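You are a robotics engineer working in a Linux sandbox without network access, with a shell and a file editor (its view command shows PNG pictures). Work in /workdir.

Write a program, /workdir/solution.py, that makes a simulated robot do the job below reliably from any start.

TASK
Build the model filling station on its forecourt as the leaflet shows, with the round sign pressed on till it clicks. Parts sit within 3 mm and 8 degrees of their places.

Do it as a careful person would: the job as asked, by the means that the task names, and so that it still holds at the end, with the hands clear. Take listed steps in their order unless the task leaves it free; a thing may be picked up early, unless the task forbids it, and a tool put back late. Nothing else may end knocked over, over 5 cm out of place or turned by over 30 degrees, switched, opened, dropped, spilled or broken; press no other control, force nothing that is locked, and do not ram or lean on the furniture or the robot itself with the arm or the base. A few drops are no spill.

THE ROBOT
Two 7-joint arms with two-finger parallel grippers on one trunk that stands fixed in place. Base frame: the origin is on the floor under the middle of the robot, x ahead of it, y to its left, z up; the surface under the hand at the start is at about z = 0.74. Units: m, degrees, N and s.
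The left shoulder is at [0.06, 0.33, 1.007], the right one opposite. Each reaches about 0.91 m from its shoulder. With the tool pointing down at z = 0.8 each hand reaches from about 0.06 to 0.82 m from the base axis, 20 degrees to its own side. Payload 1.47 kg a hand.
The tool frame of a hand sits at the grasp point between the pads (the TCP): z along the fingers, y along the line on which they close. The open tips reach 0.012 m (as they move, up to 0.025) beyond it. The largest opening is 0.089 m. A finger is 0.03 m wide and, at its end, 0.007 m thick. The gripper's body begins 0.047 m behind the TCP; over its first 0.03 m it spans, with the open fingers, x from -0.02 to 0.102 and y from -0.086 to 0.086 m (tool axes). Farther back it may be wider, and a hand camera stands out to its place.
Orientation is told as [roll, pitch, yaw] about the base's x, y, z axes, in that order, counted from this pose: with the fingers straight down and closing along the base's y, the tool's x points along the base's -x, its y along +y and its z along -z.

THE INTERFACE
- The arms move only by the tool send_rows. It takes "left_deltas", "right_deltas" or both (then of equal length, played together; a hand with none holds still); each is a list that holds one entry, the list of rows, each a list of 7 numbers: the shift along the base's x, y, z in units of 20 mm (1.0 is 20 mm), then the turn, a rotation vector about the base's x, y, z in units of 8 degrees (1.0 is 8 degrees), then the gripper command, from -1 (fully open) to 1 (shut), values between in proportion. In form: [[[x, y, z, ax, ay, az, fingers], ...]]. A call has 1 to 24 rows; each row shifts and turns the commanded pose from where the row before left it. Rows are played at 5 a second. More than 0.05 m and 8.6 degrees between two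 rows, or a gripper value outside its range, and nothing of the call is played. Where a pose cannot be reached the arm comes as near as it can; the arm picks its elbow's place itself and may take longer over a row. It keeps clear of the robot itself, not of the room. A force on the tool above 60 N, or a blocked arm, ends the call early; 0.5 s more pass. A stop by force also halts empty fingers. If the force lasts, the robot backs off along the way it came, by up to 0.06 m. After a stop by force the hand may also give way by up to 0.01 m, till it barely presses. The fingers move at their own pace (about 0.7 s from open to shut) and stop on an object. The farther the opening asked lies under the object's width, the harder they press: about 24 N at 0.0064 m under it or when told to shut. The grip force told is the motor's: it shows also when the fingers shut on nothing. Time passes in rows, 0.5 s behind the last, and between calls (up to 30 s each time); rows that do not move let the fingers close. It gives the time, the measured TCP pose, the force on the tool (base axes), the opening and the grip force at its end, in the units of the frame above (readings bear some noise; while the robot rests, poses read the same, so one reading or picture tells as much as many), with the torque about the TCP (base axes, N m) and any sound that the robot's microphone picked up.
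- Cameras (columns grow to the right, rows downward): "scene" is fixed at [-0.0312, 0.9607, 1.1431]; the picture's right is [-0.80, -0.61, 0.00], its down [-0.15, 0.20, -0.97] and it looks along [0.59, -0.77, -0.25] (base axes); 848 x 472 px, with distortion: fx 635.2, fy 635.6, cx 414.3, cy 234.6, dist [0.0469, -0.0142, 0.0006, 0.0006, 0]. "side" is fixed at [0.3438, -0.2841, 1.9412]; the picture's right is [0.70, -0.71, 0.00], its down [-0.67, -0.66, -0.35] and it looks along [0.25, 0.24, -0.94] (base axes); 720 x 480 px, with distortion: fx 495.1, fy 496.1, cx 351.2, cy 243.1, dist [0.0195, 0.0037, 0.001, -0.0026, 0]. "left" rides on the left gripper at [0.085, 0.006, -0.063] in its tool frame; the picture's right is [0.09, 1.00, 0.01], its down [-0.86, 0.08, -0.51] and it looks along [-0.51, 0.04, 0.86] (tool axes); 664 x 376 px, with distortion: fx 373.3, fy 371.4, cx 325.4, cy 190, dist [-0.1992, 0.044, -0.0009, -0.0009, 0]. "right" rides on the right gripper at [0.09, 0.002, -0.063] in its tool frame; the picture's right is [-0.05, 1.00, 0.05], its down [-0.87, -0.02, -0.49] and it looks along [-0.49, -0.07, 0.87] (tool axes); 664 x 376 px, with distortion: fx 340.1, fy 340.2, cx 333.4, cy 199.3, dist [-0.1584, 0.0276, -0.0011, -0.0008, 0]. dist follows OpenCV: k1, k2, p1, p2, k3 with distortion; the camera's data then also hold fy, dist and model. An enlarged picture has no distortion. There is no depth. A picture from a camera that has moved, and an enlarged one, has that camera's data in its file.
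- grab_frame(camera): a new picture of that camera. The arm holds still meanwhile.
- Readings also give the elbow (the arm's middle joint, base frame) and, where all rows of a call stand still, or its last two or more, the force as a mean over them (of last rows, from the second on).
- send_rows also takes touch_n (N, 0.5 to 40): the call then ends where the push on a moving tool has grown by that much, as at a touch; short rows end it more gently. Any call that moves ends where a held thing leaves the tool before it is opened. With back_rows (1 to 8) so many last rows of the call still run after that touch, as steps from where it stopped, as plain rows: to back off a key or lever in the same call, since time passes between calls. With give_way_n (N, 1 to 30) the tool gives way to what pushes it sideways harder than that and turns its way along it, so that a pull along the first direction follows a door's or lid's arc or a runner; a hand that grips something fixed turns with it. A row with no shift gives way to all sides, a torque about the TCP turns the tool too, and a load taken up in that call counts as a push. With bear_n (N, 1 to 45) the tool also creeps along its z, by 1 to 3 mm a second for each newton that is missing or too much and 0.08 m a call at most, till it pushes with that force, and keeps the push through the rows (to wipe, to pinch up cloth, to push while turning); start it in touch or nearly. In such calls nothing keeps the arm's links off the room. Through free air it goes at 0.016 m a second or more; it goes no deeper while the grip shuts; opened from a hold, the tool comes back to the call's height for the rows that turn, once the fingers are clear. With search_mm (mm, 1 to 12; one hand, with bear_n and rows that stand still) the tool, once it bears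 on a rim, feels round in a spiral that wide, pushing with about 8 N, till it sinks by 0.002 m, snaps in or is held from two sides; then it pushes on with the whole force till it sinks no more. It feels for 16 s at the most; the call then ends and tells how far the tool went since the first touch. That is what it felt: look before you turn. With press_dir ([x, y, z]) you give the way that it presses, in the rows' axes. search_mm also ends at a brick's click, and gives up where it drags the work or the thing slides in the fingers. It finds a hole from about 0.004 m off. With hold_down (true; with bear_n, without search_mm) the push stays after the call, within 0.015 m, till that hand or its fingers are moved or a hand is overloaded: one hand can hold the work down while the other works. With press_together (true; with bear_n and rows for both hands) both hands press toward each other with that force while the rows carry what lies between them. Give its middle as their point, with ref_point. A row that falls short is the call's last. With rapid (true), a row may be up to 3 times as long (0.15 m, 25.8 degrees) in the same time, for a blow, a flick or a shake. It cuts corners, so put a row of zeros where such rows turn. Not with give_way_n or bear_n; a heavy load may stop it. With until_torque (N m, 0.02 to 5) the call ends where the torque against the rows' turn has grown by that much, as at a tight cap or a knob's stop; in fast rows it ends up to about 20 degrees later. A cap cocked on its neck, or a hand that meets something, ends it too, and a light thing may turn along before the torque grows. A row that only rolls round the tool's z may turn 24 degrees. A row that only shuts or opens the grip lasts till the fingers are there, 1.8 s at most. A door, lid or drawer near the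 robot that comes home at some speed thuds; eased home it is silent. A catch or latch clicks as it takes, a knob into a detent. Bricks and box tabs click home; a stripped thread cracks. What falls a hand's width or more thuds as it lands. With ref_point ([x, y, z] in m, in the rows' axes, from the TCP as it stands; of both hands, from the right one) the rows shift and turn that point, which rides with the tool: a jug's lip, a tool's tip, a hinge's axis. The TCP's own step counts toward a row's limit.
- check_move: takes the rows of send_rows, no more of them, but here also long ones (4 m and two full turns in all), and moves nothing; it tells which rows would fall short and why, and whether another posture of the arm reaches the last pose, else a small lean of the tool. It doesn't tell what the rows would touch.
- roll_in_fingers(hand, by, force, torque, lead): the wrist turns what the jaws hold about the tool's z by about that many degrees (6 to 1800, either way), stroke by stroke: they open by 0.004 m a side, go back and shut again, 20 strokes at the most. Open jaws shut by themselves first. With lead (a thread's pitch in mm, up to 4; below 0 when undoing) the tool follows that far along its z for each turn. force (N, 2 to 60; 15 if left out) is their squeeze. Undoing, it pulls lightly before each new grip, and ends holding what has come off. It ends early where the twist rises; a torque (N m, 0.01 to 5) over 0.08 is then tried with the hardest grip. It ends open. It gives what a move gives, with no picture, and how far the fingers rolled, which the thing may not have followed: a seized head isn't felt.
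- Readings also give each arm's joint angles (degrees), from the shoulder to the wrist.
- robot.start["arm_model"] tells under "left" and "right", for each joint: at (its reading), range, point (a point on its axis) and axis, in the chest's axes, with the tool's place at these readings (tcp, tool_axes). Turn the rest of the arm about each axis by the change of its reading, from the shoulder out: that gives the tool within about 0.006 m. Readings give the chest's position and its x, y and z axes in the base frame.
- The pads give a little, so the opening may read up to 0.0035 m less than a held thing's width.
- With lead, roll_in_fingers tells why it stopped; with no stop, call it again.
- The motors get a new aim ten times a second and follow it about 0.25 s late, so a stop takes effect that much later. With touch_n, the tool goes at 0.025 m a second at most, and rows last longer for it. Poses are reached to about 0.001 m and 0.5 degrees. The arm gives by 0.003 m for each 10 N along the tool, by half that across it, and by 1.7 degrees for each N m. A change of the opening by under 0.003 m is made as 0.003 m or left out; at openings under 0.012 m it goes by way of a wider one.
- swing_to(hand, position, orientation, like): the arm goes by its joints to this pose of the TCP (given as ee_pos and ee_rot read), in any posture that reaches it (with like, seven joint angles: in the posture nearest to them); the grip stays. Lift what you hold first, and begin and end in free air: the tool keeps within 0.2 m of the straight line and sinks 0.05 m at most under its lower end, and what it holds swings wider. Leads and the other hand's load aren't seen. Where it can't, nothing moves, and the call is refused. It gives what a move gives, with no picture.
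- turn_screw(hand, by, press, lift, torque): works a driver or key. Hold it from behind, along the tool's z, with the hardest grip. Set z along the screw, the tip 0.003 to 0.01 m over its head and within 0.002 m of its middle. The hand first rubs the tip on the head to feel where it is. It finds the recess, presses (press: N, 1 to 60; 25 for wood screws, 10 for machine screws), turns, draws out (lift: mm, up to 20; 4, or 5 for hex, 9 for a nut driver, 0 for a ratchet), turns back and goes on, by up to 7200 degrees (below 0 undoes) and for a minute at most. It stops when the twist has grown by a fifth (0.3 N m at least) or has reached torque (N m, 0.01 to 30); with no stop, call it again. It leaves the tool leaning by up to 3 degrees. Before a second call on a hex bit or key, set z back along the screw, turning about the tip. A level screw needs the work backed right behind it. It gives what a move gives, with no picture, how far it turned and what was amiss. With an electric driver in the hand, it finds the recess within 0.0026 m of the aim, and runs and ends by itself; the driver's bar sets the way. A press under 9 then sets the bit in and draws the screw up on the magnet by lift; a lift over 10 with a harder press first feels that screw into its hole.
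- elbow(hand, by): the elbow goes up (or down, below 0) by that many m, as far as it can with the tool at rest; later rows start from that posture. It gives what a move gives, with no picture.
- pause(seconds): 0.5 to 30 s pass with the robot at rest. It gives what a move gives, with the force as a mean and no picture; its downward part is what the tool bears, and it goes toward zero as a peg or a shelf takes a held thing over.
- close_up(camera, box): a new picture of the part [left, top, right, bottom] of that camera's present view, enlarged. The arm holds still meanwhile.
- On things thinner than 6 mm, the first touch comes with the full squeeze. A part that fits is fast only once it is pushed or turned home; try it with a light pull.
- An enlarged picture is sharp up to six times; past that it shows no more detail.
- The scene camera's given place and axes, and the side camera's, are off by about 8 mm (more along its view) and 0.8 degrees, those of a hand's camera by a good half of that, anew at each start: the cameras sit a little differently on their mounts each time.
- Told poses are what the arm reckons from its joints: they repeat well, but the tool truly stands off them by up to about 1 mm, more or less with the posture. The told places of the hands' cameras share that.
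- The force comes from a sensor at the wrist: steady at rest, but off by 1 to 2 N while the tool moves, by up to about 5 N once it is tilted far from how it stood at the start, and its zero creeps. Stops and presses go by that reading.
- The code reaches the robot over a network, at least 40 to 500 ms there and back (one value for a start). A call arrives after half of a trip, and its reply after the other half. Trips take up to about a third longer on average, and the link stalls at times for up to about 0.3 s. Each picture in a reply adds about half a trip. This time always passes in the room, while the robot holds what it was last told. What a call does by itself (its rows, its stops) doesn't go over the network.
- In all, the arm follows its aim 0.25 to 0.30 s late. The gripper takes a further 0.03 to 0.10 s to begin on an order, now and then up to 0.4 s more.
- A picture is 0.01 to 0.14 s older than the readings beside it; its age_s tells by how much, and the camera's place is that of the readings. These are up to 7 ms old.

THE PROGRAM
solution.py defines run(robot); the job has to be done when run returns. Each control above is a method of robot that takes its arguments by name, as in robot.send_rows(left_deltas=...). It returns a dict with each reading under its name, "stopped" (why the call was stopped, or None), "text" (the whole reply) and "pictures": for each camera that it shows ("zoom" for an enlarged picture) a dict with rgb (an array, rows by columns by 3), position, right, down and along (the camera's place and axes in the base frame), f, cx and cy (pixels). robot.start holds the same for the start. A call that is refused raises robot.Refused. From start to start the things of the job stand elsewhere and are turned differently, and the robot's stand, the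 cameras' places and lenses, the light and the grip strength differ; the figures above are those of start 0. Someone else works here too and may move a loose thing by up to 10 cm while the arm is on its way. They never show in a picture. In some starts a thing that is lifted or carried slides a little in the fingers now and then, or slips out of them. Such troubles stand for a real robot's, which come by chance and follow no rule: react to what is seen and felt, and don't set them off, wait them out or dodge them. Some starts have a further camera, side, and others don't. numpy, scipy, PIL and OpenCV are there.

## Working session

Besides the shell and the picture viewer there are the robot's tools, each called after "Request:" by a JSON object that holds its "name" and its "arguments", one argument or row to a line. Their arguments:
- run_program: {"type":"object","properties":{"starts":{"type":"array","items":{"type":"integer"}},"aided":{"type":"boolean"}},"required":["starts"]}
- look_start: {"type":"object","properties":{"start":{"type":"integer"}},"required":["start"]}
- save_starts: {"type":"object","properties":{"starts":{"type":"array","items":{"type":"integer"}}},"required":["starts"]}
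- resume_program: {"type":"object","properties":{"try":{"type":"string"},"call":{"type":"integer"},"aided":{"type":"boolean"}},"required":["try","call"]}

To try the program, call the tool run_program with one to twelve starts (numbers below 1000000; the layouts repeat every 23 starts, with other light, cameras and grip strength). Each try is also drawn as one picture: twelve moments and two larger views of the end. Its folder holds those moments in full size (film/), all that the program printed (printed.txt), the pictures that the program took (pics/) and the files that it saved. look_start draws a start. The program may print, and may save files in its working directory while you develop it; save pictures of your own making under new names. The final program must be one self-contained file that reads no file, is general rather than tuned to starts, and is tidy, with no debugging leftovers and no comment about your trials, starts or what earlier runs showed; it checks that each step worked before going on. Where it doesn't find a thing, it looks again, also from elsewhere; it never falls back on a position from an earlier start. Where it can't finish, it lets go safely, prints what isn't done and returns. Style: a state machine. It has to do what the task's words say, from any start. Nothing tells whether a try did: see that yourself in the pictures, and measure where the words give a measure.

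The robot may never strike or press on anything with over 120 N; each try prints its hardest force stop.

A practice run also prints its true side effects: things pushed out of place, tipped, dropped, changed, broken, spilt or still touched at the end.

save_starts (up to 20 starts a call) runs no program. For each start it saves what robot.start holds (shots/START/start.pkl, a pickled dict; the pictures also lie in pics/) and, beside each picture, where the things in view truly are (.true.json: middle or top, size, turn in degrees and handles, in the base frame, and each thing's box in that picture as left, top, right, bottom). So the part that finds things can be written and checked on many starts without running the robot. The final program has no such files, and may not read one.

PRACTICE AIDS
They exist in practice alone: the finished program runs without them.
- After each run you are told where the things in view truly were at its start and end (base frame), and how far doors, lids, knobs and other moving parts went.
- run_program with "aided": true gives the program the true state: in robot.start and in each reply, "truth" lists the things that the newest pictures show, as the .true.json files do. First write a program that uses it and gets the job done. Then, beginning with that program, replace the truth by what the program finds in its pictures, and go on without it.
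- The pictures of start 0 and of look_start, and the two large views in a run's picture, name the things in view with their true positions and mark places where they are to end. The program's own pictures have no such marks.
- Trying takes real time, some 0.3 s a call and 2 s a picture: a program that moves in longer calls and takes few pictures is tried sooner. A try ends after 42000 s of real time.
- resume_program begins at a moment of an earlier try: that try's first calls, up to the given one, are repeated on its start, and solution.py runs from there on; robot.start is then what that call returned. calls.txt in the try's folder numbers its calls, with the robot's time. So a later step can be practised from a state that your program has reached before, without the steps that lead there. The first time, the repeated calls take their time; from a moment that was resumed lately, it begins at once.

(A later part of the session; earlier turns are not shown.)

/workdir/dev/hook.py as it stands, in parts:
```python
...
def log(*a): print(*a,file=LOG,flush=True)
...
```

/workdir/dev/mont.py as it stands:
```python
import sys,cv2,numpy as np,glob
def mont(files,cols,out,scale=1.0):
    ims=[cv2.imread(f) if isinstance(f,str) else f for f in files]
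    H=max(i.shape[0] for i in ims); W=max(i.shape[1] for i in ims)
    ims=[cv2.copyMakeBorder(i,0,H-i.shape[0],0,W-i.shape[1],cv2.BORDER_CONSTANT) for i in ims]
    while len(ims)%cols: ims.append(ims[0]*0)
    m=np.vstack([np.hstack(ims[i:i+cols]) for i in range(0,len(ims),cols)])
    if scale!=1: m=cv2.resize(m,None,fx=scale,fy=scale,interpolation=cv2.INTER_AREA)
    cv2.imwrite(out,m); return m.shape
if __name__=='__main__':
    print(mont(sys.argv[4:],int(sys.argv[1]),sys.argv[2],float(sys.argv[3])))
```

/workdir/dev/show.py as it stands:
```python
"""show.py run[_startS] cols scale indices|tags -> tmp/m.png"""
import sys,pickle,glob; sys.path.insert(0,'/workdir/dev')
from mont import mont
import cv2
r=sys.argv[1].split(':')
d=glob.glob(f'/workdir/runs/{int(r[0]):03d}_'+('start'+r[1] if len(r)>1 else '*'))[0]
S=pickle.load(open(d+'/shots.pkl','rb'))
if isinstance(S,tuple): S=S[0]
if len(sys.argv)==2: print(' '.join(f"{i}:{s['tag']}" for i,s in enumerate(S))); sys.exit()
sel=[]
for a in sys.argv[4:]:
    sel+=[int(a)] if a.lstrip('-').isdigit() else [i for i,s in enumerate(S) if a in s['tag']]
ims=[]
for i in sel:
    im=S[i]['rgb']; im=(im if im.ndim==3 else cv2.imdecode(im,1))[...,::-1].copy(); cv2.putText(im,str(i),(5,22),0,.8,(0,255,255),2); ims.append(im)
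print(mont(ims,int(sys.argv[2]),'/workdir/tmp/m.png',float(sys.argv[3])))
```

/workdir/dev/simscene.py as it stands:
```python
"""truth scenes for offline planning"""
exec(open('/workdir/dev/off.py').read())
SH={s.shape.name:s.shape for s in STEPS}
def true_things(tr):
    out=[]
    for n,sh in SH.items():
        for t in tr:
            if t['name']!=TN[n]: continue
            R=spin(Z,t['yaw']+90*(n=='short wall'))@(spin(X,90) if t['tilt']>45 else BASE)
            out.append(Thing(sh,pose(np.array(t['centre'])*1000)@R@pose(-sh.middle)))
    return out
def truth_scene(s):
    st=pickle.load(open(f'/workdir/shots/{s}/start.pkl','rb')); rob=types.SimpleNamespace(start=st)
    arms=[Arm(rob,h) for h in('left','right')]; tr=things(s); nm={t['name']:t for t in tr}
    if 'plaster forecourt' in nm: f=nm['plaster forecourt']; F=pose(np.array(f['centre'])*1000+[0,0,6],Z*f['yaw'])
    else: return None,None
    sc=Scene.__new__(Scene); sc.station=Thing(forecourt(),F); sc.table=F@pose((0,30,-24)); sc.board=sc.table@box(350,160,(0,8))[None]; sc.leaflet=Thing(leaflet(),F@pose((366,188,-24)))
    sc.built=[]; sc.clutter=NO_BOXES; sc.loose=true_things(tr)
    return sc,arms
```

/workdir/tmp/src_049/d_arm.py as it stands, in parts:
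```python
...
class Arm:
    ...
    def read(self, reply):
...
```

Request:
{"name": "run_program", "arguments": {
  "starts": [1033,1034,1035,1036,1037]
}}

```text
start 1033: the program ran to its end; ended at 1370 s after 735 calls; force stops 0; side effects: none; picture: runs/052_start1033/film.png
truly, at the start (base frame, m): shop front middle [0.665, 0.418, 0.791], turned 93.0 degrees; long shop wall middle [0.77, 0.425, 0.791], turned 94.0 degrees; short shop wall middle [0.692, 0.456, 0.791], turned -170.0 degrees; short shop wall middle [0.698, 0.395, 0.791], turned -168.0 degrees; shop roof middle [0.454, 0.421, 0.758], turned 68.0 degrees; red fuel pump middle [0.695, -0.099, 0.782], turned -37.0 degrees; green fuel pump middle [0.709, -0.057, 0.782], turned -130.0 degrees; canopy column middle [0.793, -0.046, 0.803], turned -175.0 degrees; canopy column middle [0.797, -0.101, 0.803], turned -178.0 degrees; station canopy middle [0.601, -0.102, 0.759], turned -135.0 degrees; sign pole middle [0.816, -0.157, 0.803], turned 80.0 degrees; model taxi middle [0.453, 0.108, 0.763], turned 14.0 degrees; round sign middle [0.746, -0.122, 0.759], turned 166.0 degrees
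truly, at the end (base frame, m): shop front middle [0.675, 0.073, 0.797], turned -86.0 degrees; long shop wall middle [0.719, 0.076, 0.797], turned -86.0 degrees; short shop wall middle [0.7, 0.024, 0.797], turned 94.0 degrees; short shop wall middle [0.694, 0.126, 0.797], turned 94.0 degrees; shop roof middle [0.697, 0.075, 0.84], turned 94.0 degrees; red fuel pump middle [0.617, 0.212, 0.794], turned 94.0 degrees; green fuel pump middle [0.62, 0.171, 0.794], turned -86.0 degrees; canopy column middle [0.623, 0.132, 0.809], turned -86.0 degrees; canopy column middle [0.614, 0.252, 0.809], turned -86.0 degrees; station canopy middle [0.619, 0.192, 0.861], turned -86.0 degrees; sign pole middle [0.58, 0.031, 0.807], turned 94.0 degrees; model taxi middle [0.565, 0.189, 0.783], turned -86.0 degrees; round sign middle [0.58, 0.031, 0.877], turned 94.0 degrees
aim: the column is not to be seen in the hand
aim: the column is not to be seen in the hand
aim: the column is not to be seen in the hand
The filling station is built.
goals shop fr 675,73,797; long wa 719,76,797; short w 693,126,797; short w 700,24,797; roof 697,75,840; red pum 617,212,794; green p 620,172,794; column 615,252,809; column 623,132,809; canopy 619,192,861; pole 580,31,807; taxi 565,188,785; sign 580,31,877; F [633.4, 152.6, 768.8]
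robot 1370 s real 1836 s calls 734 pics 162 MB 702

start 1034: the program ran to its end; ended at 1501 s after 825 calls; force stops 0; side effects: none; picture: runs/052_start1034/film.png
truly, at the start (base frame, m): shop front middle [0.57, -0.34, 0.776], turned -97.0 degrees; long shop wall middle [0.466, -0.327, 0.776], turned -97.0 degrees; short shop wall middle [0.535, -0.361, 0.776], turned -25.0 degrees; short shop wall middle [0.523, -0.294, 0.776], turned -7.0 degrees; shop roof middle [0.689, -0.432, 0.748], turned 52.0 degrees; red fuel pump middle [0.645, 0.152, 0.768], turned -135.0 degrees; green fuel pump middle [0.652, 0.199, 0.768], turned -91.0 degrees; canopy column middle [0.537, 0.14, 0.789], turned -97.0 degrees; canopy column middle [0.56, 0.175, 0.789], turned -173.0 degrees; station canopy middle [0.782, 0.22, 0.744], turned 24.0 degrees; sign pole middle [0.533, 0.237, 0.788], turned 90.0 degrees; model taxi middle [0.802, -0.446, 0.747], turned 87.0 degrees; round sign middle [0.618, 0.263, 0.744], turned 165.0 degrees; model filling station leaflet middle [0.417, 0.312, 0.863], turned 82.0 degrees; club t-shirt middle [0.355, -0.082, 0.767], its own corners (two of the hem, then the upper outer ends) [[0.371, -0.002, 0.732], [0.379, -0.084, 0.732], [0.256, -0.088, 0.734], [0.429, -0.032, 0.735]], the middle of its top edge [0.292, -0.168, 0.732], 17% lying open; blue project board middle [0.624, -0.083, 0.74], turned 82.0 degrees
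truly, at the end (base frame, m): shop front middle [0.629, -0.001, 0.782], turned 83.0 degrees; long shop wall middle [0.585, 0.005, 0.782], turned 83.0 degrees; short shop wall middle [0.599, -0.049, 0.782], turned -97.0 degrees; short shop wall middle [0.613, 0.053, 0.782], turned -97.0 degrees; shop roof middle [0.607, 0.002, 0.826], turned -97.0 degrees; red fuel pump middle [0.658, -0.148, 0.78], turned 83.0 degrees; green fuel pump middle [0.663, -0.108, 0.78], turned -97.0 degrees; canopy column middle [0.653, -0.188, 0.795], turned -97.0 degrees; canopy column middle [0.668, -0.068, 0.795], turned 173.0 degrees; station canopy middle [0.661, -0.128, 0.846], turned -97.0 degrees; sign pole middle [0.731, 0.022, 0.792], turned 82.0 degrees; model taxi middle [0.714, -0.135, 0.769], turned 83.0 degrees; round sign middle [0.731, 0.022, 0.863], turned 82.0 degrees; model filling station leaflet middle [0.417, 0.312, 0.863], turned 82.0 degrees
bring: stopped in row 1 (right hand): the held thing left the tool; the commanded pose is now the measured one
The filling station is built.
goals shop fr 629,-1,783; long wa 585,4,783; short w 600,-49,783; short w 614,52,783; roof 607,2,826; red pum 658,-148,781; green p 663,-109,781; column 652,-188,795; column 668,-69,795; canopy 660,-129,847; pole 731,22,793; taxi 714,-136,771; sign 731,22,863; F [653.6, -87.3, 755.0]
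robot 1501 s real 1992 s calls 825 pics 177 MB 710

start 1035: the program ran to its end; ended at 1093 s after 645 calls; force stops 0; side effects: none; picture: runs/052_start1035/film.png
truly, at the start (base frame, m): shop front middle [0.762, 0.267, 0.786], turned 94.0 degrees; long shop wall middle [0.657, 0.26, 0.786], turned -86.0 degrees; short shop wall middle [0.706, 0.304, 0.786], turned -176.0 degrees; short shop wall middle [0.726, 0.23, 0.786], turned -177.0 degrees; shop roof middle [0.545, 0.312, 0.757], turned 87.0 degrees; red fuel pump middle [0.668, -0.205, 0.777], turned 118.0 degrees; green fuel pump middle [0.674, -0.259, 0.777], turned -28.0 degrees; canopy column middle [0.785, -0.204, 0.798], turned 94.0 degrees; canopy column middle [0.781, -0.237, 0.798], turned 16.0 degrees; station canopy middle [0.605, -0.296, 0.754], turned 138.0 degrees; sign pole middle [0.81, -0.296, 0.798], turned 96.0 degrees; model taxi middle [0.406, 0.304, 0.756], turned -155.0 degrees; round sign middle [0.622, -0.224, 0.754], turned -103.0 degrees; plaster forecourt middle [0.626, -0.005, 0.758], turned -86.0 degrees; blue project board middle [0.656, -0.003, 0.75], turned -86.0 degrees
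truly, at the end (base frame, m): shop front middle [0.667, -0.085, 0.792], turned -86.0 degrees; long shop wall middle [0.711, -0.081, 0.792], turned -86.0 degrees; short shop wall middle [0.686, -0.032, 0.792], turned -86.0 degrees; short shop wall middle [0.694, -0.134, 0.792], turned -86.0 degrees; shop roof middle [0.69, -0.084, 0.835], turned 94.0 degrees; red fuel pump middle [0.609, 0.054, 0.789], turned -86.0 degrees; green fuel pump middle [0.612, 0.013, 0.789], turned -86.0 degrees; canopy column middle [0.615, -0.027, 0.804], turned 4.0 degrees; canopy column middle [0.606, 0.093, 0.804], turned 4.0 degrees; station canopy middle [0.61, 0.033, 0.856], turned 94.0 degrees; sign pole middle [0.572, -0.128, 0.802], turned 94.0 degrees; model taxi middle [0.557, 0.03, 0.778], turned -86.0 degrees; round sign middle [0.572, -0.128, 0.872], turned 94.0 degrees
The filling station is built.
goals shop fr 668,-84,791; long wa 712,-81,791; short w 686,-32,791; short w 694,-134,791; roof 690,-83,834; red pum 609,54,789; green p 612,14,789; column 606,94,803; column 615,-26,803; canopy 611,34,855; pole 573,-128,801; taxi 557,30,779; sign 573,-128,871; F [625.8, -5.3, 763.1]
robot 1093 s real 1565 s calls 645 pics 146 MB 733

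start 1036: the program ran to its end; ended at 1415 s after 719 calls; force stops 0; side effects: none; picture: runs/052_start1036/film.png
truly, at the start (base frame, m): shop front middle [0.776, 0.312, 0.795], turned -82.0 degrees; long shop wall middle [0.672, 0.297, 0.795], turned -82.0 degrees; short shop wall middle [0.74, 0.332, 0.795], turned 178.0 degrees; short shop wall middle [0.701, 0.269, 0.795], turned -178.0 degrees; shop roof middle [0.494, 0.005, 0.761], turned 82.0 degrees; red fuel pump middle [0.734, -0.154, 0.787], turned 33.0 degrees; green fuel pump middle [0.747, -0.217, 0.787], turned -78.0 degrees; canopy column middle [0.844, -0.185, 0.808], turned -101.0 degrees; canopy column middle [0.842, -0.211, 0.808], turned -79.0 degrees; station canopy middle [0.588, -0.219, 0.763], turned 125.0 degrees; sign pole middle [0.833, -0.252, 0.807], turned -97.0 degrees; model taxi middle [0.545, 0.316, 0.774], turned -3.0 degrees; round sign middle [0.726, -0.269, 0.764], turned -92.0 degrees; plaster forecourt middle [0.661, 0.03, 0.767], turned -82.0 degrees; blue project board middle [0.69, 0.034, 0.759], turned -82.0 degrees
truly, at the end (base frame, m): shop front middle [0.708, -0.046, 0.801], turned -82.0 degrees; long shop wall middle [0.752, -0.039, 0.801], turned -82.0 degrees; short shop wall middle [0.723, 0.008, 0.801], turned 98.0 degrees; short shop wall middle [0.737, -0.093, 0.801], turned -82.0 degrees; shop roof middle [0.73, -0.044, 0.845], turned 98.0 degrees; red fuel pump middle [0.64, 0.088, 0.799], turned 98.0 degrees; green fuel pump middle [0.646, 0.048, 0.799], turned -82.0 degrees; canopy column middle [0.635, 0.127, 0.814], turned -82.0 degrees; canopy column middle [0.652, 0.009, 0.814], turned 8.0 degrees; station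 canopy middle [0.643, 0.068, 0.865], turned 98.0 degrees; sign pole middle [0.616, -0.096, 0.811], turned -82.0 degrees; model taxi middle [0.59, 0.06, 0.788], turned -82.0 degrees; round sign middle [0.616, -0.096, 0.882], turned 98.0 degrees
bring: stopped (right hand): the held thing left the tool; the commanded pose is now the measured one
The filling station is built.
goals shop fr 708,-47,801; long wa 751,-40,801; short w 722,7,801; short w 737,-94,801; roof 730,-44,845; red pum 640,87,799; green p 646,47,799; column 634,127,814; column 651,8,814; canopy 643,67,865; pole 616,-96,811; taxi 589,59,789; sign 616,-96,881; F [660.5, 29.3, 773.4]
robot 1415 s real 1911 s calls 719 pics 161 MB 700

start 1037: the program ran to its end; ended at 1314 s after 743 calls; force stops 0; side effects: none; picture: runs/052_start1037/film.png
truly, at the start (base frame, m): shop front middle [0.843, 0.241, 0.789], turned 82.0 degrees; long shop wall middle [0.739, 0.255, 0.789], turned 82.0 degrees; short shop wall middle [0.796, 0.288, 0.789], turned 172.0 degrees; short shop wall middle [0.759, 0.209, 0.789], turned 162.0 degrees; shop roof middle [0.664, 0.282, 0.76], turned 89.0 degrees; red fuel pump middle [0.646, -0.265, 0.78], turned 63.0 degrees; green fuel pump middle [0.663, -0.236, 0.78], turned -177.0 degrees; canopy column middle [0.768, -0.196, 0.801], turned -117.0 degrees; canopy column middle [0.733, -0.281, 0.801], turned 92.0 degrees; station canopy middle [0.466, -0.242, 0.755], turned -153.0 degrees; sign pole middle [0.73, -0.333, 0.801], turned 93.0 degrees; model taxi middle [0.58, 0.331, 0.768], turned 44.0 degrees; round sign middle [0.61, -0.3, 0.757], turned -158.0 degrees
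truly, at the end (base frame, m): shop front middle [0.676, -0.083, 0.795], turned -98.0 degrees; long shop wall middle [0.72, -0.09, 0.795], turned -98.0 degrees; short shop wall middle [0.706, -0.036, 0.795], turned 82.0 degrees; short shop wall middle [0.692, -0.137, 0.795], turned 82.0 degrees; shop roof middle [0.698, -0.087, 0.838], turned 82.0 degrees; red fuel pump middle [0.649, 0.064, 0.792], turned 82.0 degrees; green fuel pump middle [0.643, 0.024, 0.792], turned 81.0 degrees; canopy column middle [0.638, -0.015, 0.807], turned -8.0 degrees; canopy column middle [0.654, 0.104, 0.807], turned -98.0 degrees; station canopy middle [0.646, 0.044, 0.859], turned 82.0 degrees; sign pole middle [0.574, -0.105, 0.805], turned -98.0 degrees; model taxi middle [0.593, 0.052, 0.782], turned -98.0 degrees; round sign middle [0.574, -0.105, 0.876], turned 83.0 degrees
take: stopped in row 6 (left hand): the held thing left the tool; the commanded pose is now the measured one
The filling station is built.
goals shop fr 677,-84,794; long wa 720,-91,794; short w 706,-37,794; short w 691,-138,794; roof 699,-87,838; red pum 650,63,792; green p 644,24,792; column 655,103,807; column 638,-16,807; canopy 647,43,858; pole 575,-106,804; taxi 593,51,782; sign 575,-106,874; F [652.9, 2.1, 766.5]
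robot 1314 s real 1829 s calls 743 pics 165 MB 695
```

```bash
cd /workdir && cp -r src tmp/src_052 && grep -n "not to be seen in the hand" runs/052_start1033/log.txt | head; n=$(grep -n "not to be seen in the hand" runs/052_start1033/log.txt | head -1 | cut -d: -f1); sed -n "$((n-45)),$((n+12))p" runs/052_start1033/log.txt | cut -c1-170
```

```text
845:!! Trouble('the column is not to be seen in the hand')
864:!! Trouble('the column is not to be seen in the hand')
883:!! Trouble('the column is not to be seen in the hand')
   locate column [99] 0.29 [0.4, 0.0, 0.7] [0.1, 0.6, -0.1]
   locate column [99] 0.30 [0.6, -0.0, 0.5] [0.1, 0.6, 0.0]
   locate column [99] 0.01 [-7.3, -0.3, -12.8] [0.1, -2.8, -0.2]
   locate column [99] 0.18 [-7.4, 0.1, -3.5] [0.0, 47.5, -0.3]
   locate column [99] 0.18 [-9.4, 0.9, -3.1] [0.4, 12.6, 0.4]
   locate column [99] 0.18 [-8.7, -0.0, -2.9] [0.0, 17.2, -0.4]
   locate column [99] 0.15 [-6.0, 0.0, -3.7] [0.1, 3.5, -0.2]
   locate column [99] 0.31 [0.5, -0.0, 1.0] [0.1, 1.2, -0.0]
   locate column [99] 0.15 [1.5, -0.1, 2.6] [0.1, -10.1, -0.0]
   locate column [99] 0.16 [5.7, 1.2, 2.9] [0.5, -0.5, 0.1]
   locate column [99] 0.19 [6.3, 1.2, 2.3] [0.5, -15.5, -0.1]
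   locate column [99] 0.06 [-8.2, 0.0, 0.9] [-0.1, -4.6, 0.1]
   locate column [99] 0.04 [-7.1, -0.3, 2.6] [-0.4, 1.0, 0.1]
   reconcile [0.0, 0.0, -0.0] [-0.0, -0.0, -0.0] [-0.0, -0.0, -0.0] [0.0, -0.1, 0.0]
== lean_in call 456 real 1232
   #457 t849.5 send_rows l 4  off [-6.3, -6.8, 16.1] [4.0, -3.8, -0.1] F [-0.1, 0.2, -0.5] w 12.0  
   #458 t852.0 send_rows l 9 {'touch_n': 2.5} off [3.2, 2.7, 16.6] [3.8, -4.1, 0.0] F [-0.6, 0.2, -0.1] w 12.0  
   #459 t852.9 send_rows l 1  off [1.9, 2.1, 16.2] [3.8, -4.1, 0.0] F [-0.5, 0.0, -0.4] w 12.0  
   #460 t853.8 send_rows l 1  off [2.2, 2.2, 16.3] [3.8, -4.1, 0.0] F [-0.6, 0.0, -0.3] w 12.0  
   #461 t856.7 send_rows l 8 {'touch_n': 2} off [2.2, 2.6, 12.0] [3.8, -4.0, 0.0] F [-0.5, -0.1, 0.5] w 12.0 stopped in row 8 (left hand): the force on the tool changed b
   #462 t859.9 send_rows l 13 {'bear_n': 3, 'give_way_n': 2} off [0.4, -0.1, 12.1] [4.2, -4.2, -0.1] F [1.0, 0.3, 4.5] w 12.0  
   #463 t863.2 send_rows l 13 {'bear_n': 3, 'give_way_n': 2} off [-1.0, -1.7, 12.3] [4.2, -4.3, -0.1] F [0.9, 1.1, 2.8] w 12.0  
   #464 t866.5 send_rows l 13 {'bear_n': 3, 'give_way_n': 2} off [-2.4, -2.9, 12.1] [4.2, -4.2, -0.1] F [1.0, 1.0, 2.6] w 12.0  
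== missed call 464 real 1262
   #465 t868.4 send_rows l 6  off [-3.2, -3.8, 28.6] [4.1, -4.2, -0.0] F [-0.6, 0.1, -0.1] w 12.0  
   #466 t869.7 send_rows l 3  off [-9.5, -9.1, 30.3] [4.1, -4.2, -0.0] F [-0.3, 0.2, -0.2] w 12.0  
== retry call 466 real 1266
== bring call 466 real 1266
   #467 t872.4 swing_to l 0  dj 2 dp 0.4 w 12.0  
   #468 t874.6 send_rows l 4 {'touch_n': 6} F [0.0, 0.6, 0.0] w 12.0  
== aim call 468 real 1272
   picture 100 left
   locate column [100] 0.05 [-0.0, 0.2, 0.3] [0.1, 0.9, 0.0]
   locate column [100] 0.07 [0.3, 0.2, 0.9] [0.2, 2.2, 0.0]
   locate column [100] 0.02 [-11.3, 0.2, 5.6] [0.3, 20.1, -0.2]
   locate column [100] 0.02 [26.2, 0.5, 1.7] [0.0, 2.1, 0.2]
   locate column [100] 0.04 [-7.7, 1.1, -1.7] [0.5, 21.9, 0.7]
   locate column [100] 0.06 [-1.4, 0.1, -13.6] [-0.0, 9.3, 0.1]
   locate column [100] 0.02 [-1.7, 0.4, 0.1] [-0.0, 13.8, -0.6]
   locate column [100] 0.05 [-0.0, 0.2, 0.5] [0.1, 1.2, 0.1]
   locate column [100] 0.05 [-0.1, 0.2, 0.4] [0.2, -14.1, 0.1]
   locate column [100] 0.06 [11.0, 0.0, 8.1] [0.0, 0.9, -0.0]
   locate column [100] 0.03 [1.2, 0.7, 0.3] [0.2, -15.8, -0.0]
   locate column [100] 0.03 [11.9, 1.4, -3.5] [0.9, -28.8, -0.3]
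   locate column [100] 0.01 [2.0, -0.2, -18.7] [0.3, -7.9, 0.0]
!! Trouble('the column is not to be seen in the hand')
== recover call 469 real 1273
   #470 t876.6 send_rows l 1  off [0.2, -0.3, 15.6] [-0.2, 0.0, 0.2] F [-0.7, 0.1, 0.0] w 12.0  
== retry call 470 real 1275
== aim call 470 real 1276
   picture 101 left
   locate column [101] 0.05 [-0.0, 0.1, -0.1] [0.1, 0.3, 0.1]
   locate column [101] 0.05 [0.1, 0.2, 0.0] [0.1, 0.7, 0.0]
   locate column [101] 0.02 [-18.9, 1.3, 5.0] [-0.1, -7.2, 0.6]
   locate column [101] 0.05 [-11.7, 1.1, -5.6] [0.5, 27.0, 0.7]
   locate column [101] 0.03 [-10.5, 1.1, -2.5] [0.5, 17.5, 0.6]
   locate column [101] 0.02 [-5.4, 1.1, 0.0] [0.5, 12.5, 0.7]
   locate column [101] 0.05 [0.1, 0.1, 0.4] [0.1, 16.2, 0.1]
```

View /workdir/runs/052_start1033/film.png

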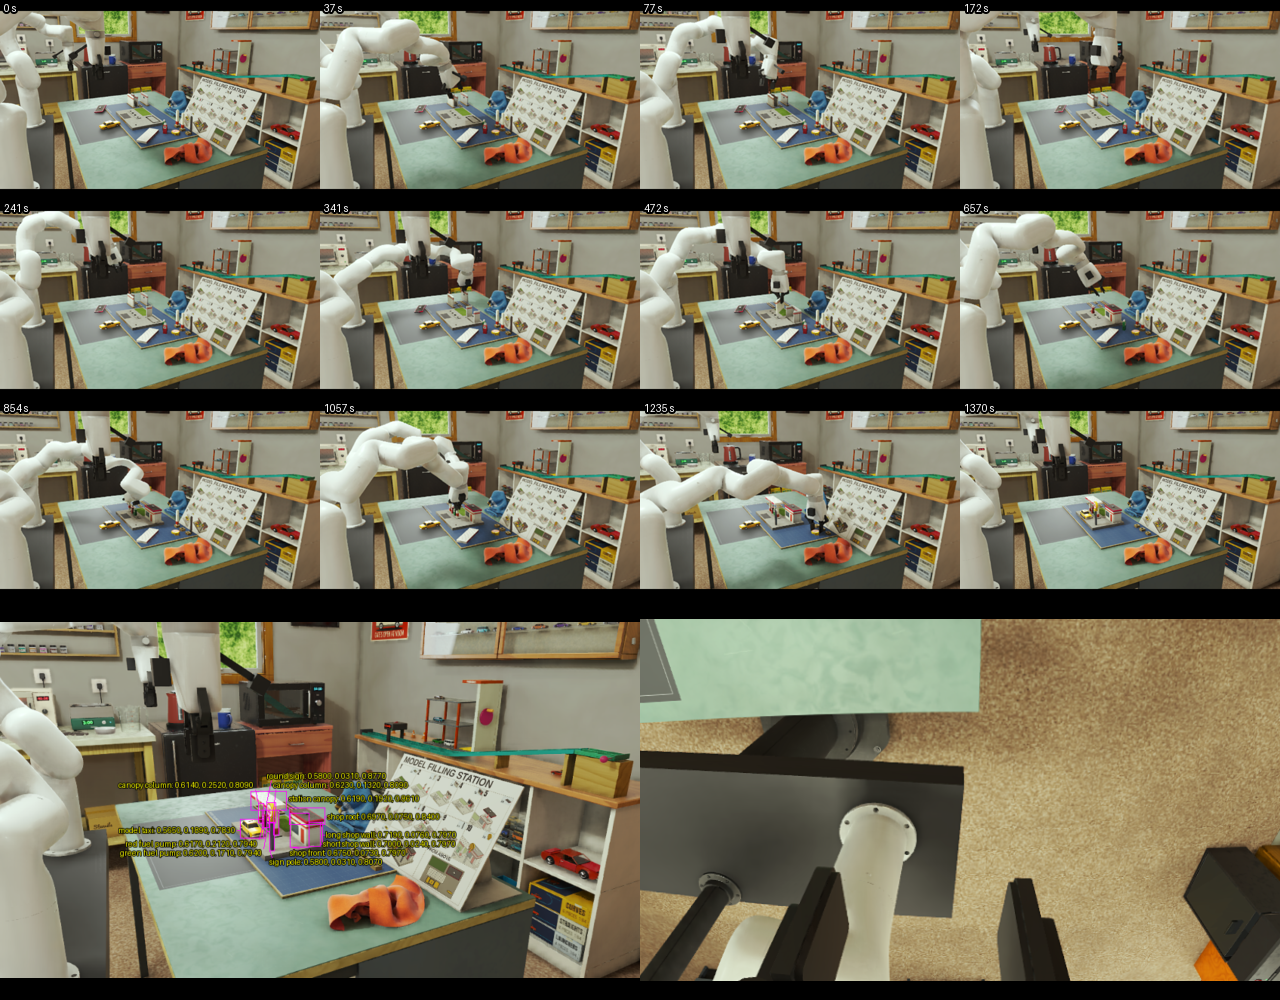

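```bash
cd /workdir && cat dev/st.py | head -70; grep -n "^== " runs/052_start1033/log.txt | awk -F'[: ]' '$1>760 && $1<1000' | cut -c1-60 | tr '\n' ';'; python3 - <<'E'
import re,glob
# how often does aim have just one picture
for f in sorted(glob.glob('/workdir/runs/04[4-6]*/log.txt')+glob.glob('/workdir/runs/05*/log.txt')):
    L=open(f).read(); segs=re.split(r'^== ',L,flags=re.M)
    a=[len(re.findall('picture',s)) for s in segs if s.startswith('aim')]
    m=sum(s.startswith('missed') for s in segs)
    print(f.split('/')[3][:3],f.split('start')[1][:4],len(a),a.count(1),m,end=' | ')
E
```

```text
"""state(run,start,call) -> name, Builder (offline)"""
import sys,os,glob,re,time
sys.path.insert(0,'/workdir/dev')
exec(open('/workdir/dev/simscene.py').read())
_h=open('/workdir/dev/hook.py').read()
exec(_h[_h.index('def unflat'):_h.index('for _n in STATES')])
def state(run,start,call): return restore(f'/workdir/runs/{run:03d}_start{start}/st/{call}.pkl')
763:== missed call 442 real 1195;766:== retry call 444 real 1198;767:== aim call 444 real 1198;784:== lean_in call 445 real 1200;793:== missed call 453 real 1226;796:== retry call 455 real 1230;797:== aim call 455 real 1230;814:== lean_in call 456 real 1232;823:== missed call 464 real 1262;826:== retry call 466 real 1266;827:== bring call 466 real 1266;830:== aim call 468 real 1272;846:== recover call 469 real 1273;848:== retry call 470 real 1275;849:== aim call 470 real 1276;865:== recover call 471 real 1278;867:== retry call 472 real 1280;868:== aim call 472 real 1280;884:== recover call 473 real 1282;886:== retry call 474 real 1284;887:== set_down call 474 real 1284;890:== recover call 476 real 1289;893:== survey call 478 real 1294;927:== choose call 495 real 1347;937:== approach call 501 real 1376;942:== take call 504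 real 1383;947:== bring call 508 real 1390;953:== aim call 513 real 1399;963:== lean_in call 517 real 1407;971:== seat call 524 real 1424;973:== let_go call 525 real 1428;976:== check call 527 real 1432;983:== choose call 529 real 1434;999:== approach call 538 real 1453;044 1012 20 0 4 | 044 1013 14 0 0 | 044 1014 18 0 1 | 044 1015 12 0 0 | 044 1016 17 0 0 | 045 1015 15 0 1 | 045 1017 14 0 0 | 045 1018 13 0 0 | 045 1019 18 0 2 | 045 1020 15 0 0 | 046 1021 15 0 1 | 046 1022 3 0 0 | 046 1023 15 0 0 | 046 1024 14 0 0 | 046 1025 16 0 1 | 046 1026 14 0 0 | 050 1027 20 0 12 | 050 1029 18 0 0 | 050 1030 15 0 0 | 050 1031 25 1 0 | 050 1032 15 0 0 | 051 1033 5 0 2 | 051 1034 3 0 0 | 051 1035 4 0 0 | 051 1036 3 0 0 | 051 1037 4 0 0 | 052 1033 26 9 5 | 052 1034 21 0 1 | 052 1035 15 0 0 | 052 1036 15 0 1 | 052 1037 17 0 0 | 
```

```bash
cd /workdir && export OMP_NUM_THREADS=1 && sed -n 715,762p runs/052_start1033/log.txt | grep -v "locate column" | cut -c1-170; python3 dev/show.py 52:1033 3 0.65 92 93 94 96 99 100
```

```text
== aim call 428 real 1160
   picture 96 left
   locate forecourt [96] 0.77 [0.3, 0.0, 0.0] [0.0, -0.0, 0.1]
   reconcile [0.0, -0.0, 0.0] [0.0, -0.0, 0.0] [-0.0, -0.0, -0.0] [0.0, -0.1, 0.0]
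== bring call 429 real 1162
   #430 t798.6 send_rows l 4  F [0.1, 0.7, -0.2] w 12.0  
   #431 t799.8 swing_to l 0  dj 3 dp 0.6 w 12.0  
== aim call 431 real 1166
   picture 97 left
   locate forecourt [97] 0.62 [-0.3, -0.2, -0.3] [-0.0, 0.0, -0.1]
   reconcile [0.0, 0.0, -0.1] [-0.0, 0.0, -0.0] [-0.0, -0.0, -0.1] [0.0, -0.2, 0.1]
== lean_in call 432 real 1168
   #433 t802.6 send_rows l 4  off [-6.4, -6.8, 16.4] [3.9, -4.0, -0.1] F [-0.1, 0.3, -0.5] w 12.0  
   #434 t804.9 send_rows l 8 {'touch_n': 2.5} off [2.0, 1.8, 16.1] [4.3, -4.2, -0.1] F [-0.3, 0.3, -0.3] w 12.0  
   #435 t805.8 send_rows l 1  off [1.9, 1.7, 16.3] [4.3, -4.2, -0.1] F [-0.4, 0.3, -0.2] w 12.0  
   #436 t806.6 send_rows l 1  off [0.4, 1.4, 16.5] [4.3, -4.2, -0.1] F [-0.3, 0.1, 0.0] w 12.0  
   #437 t807.5 send_rows l 1  off [2.1, 1.9, 16.6] [4.3, -4.2, -0.1] F [-0.3, 0.2, -0.3] w 12.0  
   #438 t808.4 send_rows l 1  off [1.6, 1.0, 16.3] [4.3, -4.2, -0.1] F [-0.5, 0.3, -0.1] w 12.0  
   #439 t811.0 send_rows l 8 {'touch_n': 2} off [1.5, 1.2, 12.2] [4.3, -4.2, -0.1] F [-0.4, 0.3, 0.7] w 12.0 stopped in row 8 (left hand): the force on the tool changed b
   #440 t814.2 send_rows l 13 {'bear_n': 3, 'give_way_n': 2} off [0.1, -0.1, 12.4] [4.5, -4.4, -0.2] F [1.1, 0.6, 2.7] w 12.0  
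   #441 t817.5 send_rows l 13 {'bear_n': 3, 'give_way_n': 2} off [-2.1, -2.1, 12.3] [4.5, -4.4, -0.2] F [0.9, 1.1, 2.9] w 12.0  
   #442 t820.8 send_rows l 13 {'bear_n': 3, 'give_way_n': 2} off [-2.4, -2.3, 12.2] [4.4, -4.3, -0.2] F [0.6, 1.0, 3.0] w 12.0  
(490, 1295, 3)
```

View /workdir/tmp/m.png

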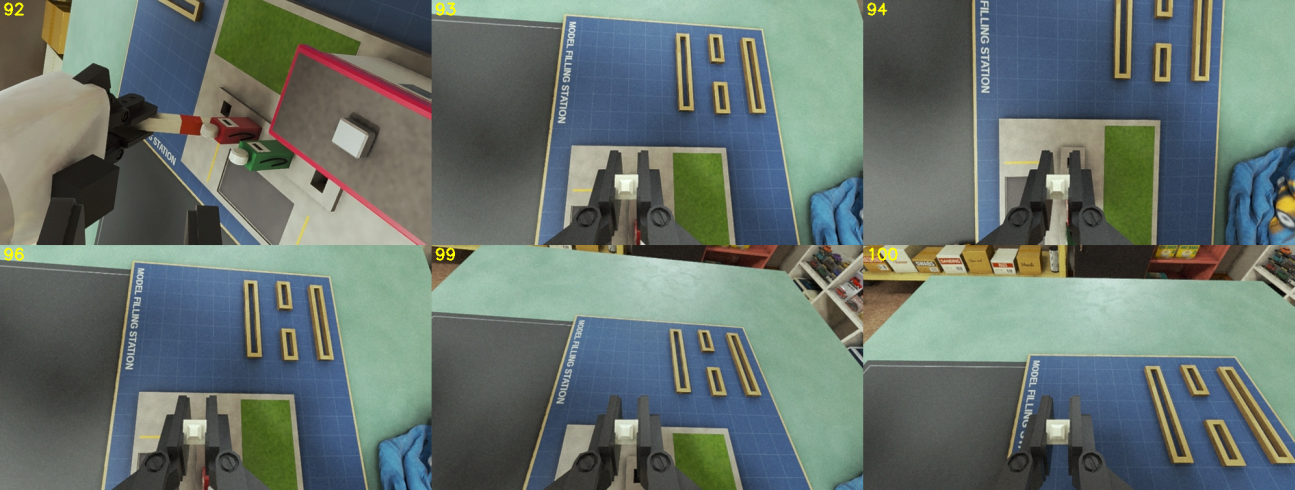

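```bash
cd /workdir && export OMP_NUM_THREADS=1 && awk 'NR>=615 && NR<=715' runs/052_start1033/log.txt | grep -v "send_rows l" | cut -c1-150 | awk '/locate column/{c++; if(c>3) next} /^==/{c=0} {print}'
```

```text
   #391 t730.8 swing_to r 0  dj 2 dp 0.2 w 24.0  
   #392 t732.6 swing_to r 0  dj 1 dp 0.7 w 24.0  
   #394 t736.0 swing_to l 0  dj 1 dp 0.5 w 20.8  
   #395 t738.7 swing_to l 0  dj 3 dp 1.4 w 20.8  
   picture 89 left
   locate column [89] 0.38 [-0.8, 0.3, 0.0] [-0.0, -0.2, 0.7]
== take call 396 real 1090
== bring call 402 real 1100
   #404 t755.2 swing_to l 0  dj 1 dp 0.7 w 12.0  
   #405 t756.8 swing_to l 0  dj 1 dp 0.4 w 12.0  
== aim call 406 real 1116
   picture 90 left
   locate forecourt [90] 0.77 [-0.0, -0.2, -0.0] [-0.0, -0.0, -0.1]
   locate column [90] 0.08 [0.1, 0.2, 0.1] [0.1, 0.5, 0.1]
   locate column [90] 0.24 [8.0, 0.3, 1.8] [0.3, 14.9, 0.2]
   locate column [90] 0.08 [-9.3, 1.1, -6.1] [-0.4, 8.3, 1.0]
   reconcile [0.0, 0.0, -0.0] [0.0, -0.0, -0.0] [0.1, -0.0, 0.0] [0.1, 0.1, 0.1]
== bring call 407 real 1118
   #409 t767.6 swing_to l 0  dj 1 dp 0.9 w 12.0  
== aim call 409 real 1123
   picture 91 left
   #411 t769.8 swing_to r 0  dj 3 dp 1.5 w 24.0  
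   #412 t771.4 swing_to r 0  dj 0 dp 1.0 w 24.0  
   picture 92 right
   locate forecourt [91] 0.88 [-0.1, 0.4, -0.0] [-0.0, -0.0, -0.0]
   locate forecourt [92] 0.77 [0.4, -0.1, 0.5] [-0.0, -0.0, 0.1]
   locate column [91, 92] 0.08 [-0.7, 0.1, 0.0] [0.8, -2.7, 0.6]
   locate column [91, 92] 0.47 [-8.5, 0.7, -2.3] [-0.1, -15.1, 0.1]
   locate column [91, 92] 0.08 [-9.0, -0.4, -8.3] [-0.4, -6.4, 0.5]
   reconcile [-0.0, -0.0, 0.0] [-0.0, -0.0, 0.0] [-0.0, 0.0, -0.0] [-0.0, -0.1, 0.0]
== bring call 413 real 1131
   #414 t775.9 swing_to r 0  dj 2 dp 0.7 w 24.0  
   #415 t777.5 swing_to r 0  dj 1 dp 0.1 w 24.0  
   #417 t780.2 swing_to l 0  dj 3 dp 1.1 w 12.0  
== aim call 417 real 1140
   picture 93 left
   locate forecourt [93] 0.78 [0.4, -0.5, -0.0] [-0.0, -0.0, 0.0]
   locate column [93] 0.08 [-0.9, -0.1, -0.7] [0.0, 0.1, -0.1]
   locate column [93] 0.08 [-1.3, -0.2, -0.9] [0.0, -0.7, -0.1]
   locate column [93] 0.14 [-14.2, 1.1, -4.7] [-0.3, -10.7, 0.6]
   reconcile [-0.0, -0.0, 0.0] [-0.0, -0.0, 0.0] [0.0, -0.0, -0.0] [0.0, 0.0, -0.0]
== bring call 418 real 1142
   #420 t784.5 swing_to l 0  dj 1 dp 0.6 w 12.0  
== aim call 420 real 1146
   picture 94 left
   #422 t786.8 swing_to r 0  dj 4 dp 1.1 w 24.0  
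   #423 t788.4 swing_to r 0  dj 0 dp 1.5 w 24.0  
   picture 95 right
   locate forecourt [94] 0.90 [-0.5, 0.3, 0.0] [-0.0, -0.0, -0.1]
   locate forecourt [95] 0.79 [0.5, -0.2, 0.9] [0.0, -0.0, 0.1]
   locate column [94, 95] 0.11 [-4.4, -0.0, 0.6] [0.1, -5.5, 0.1]
   locate column [94, 95] 0.49 [-8.3, 0.2, -3.7] [-0.2, -16.1, 0.0]
   reconcile [-0.0, -0.0, 0.0] [-0.0, -0.0, 0.0] [-0.0, 0.0, -0.0] [-0.0, -0.1, 0.0]
== bring call 424 real 1153
   #425 t791.3 swing_to r 0  dj 2 dp 0.6 w 24.0  
   #426 t792.8 swing_to r 0  dj 1 dp 0.6 w 24.0  
   #428 t795.6 swing_to l 0  dj 1 dp 0.6 w 12.0  
== aim call 428 real 1160
```

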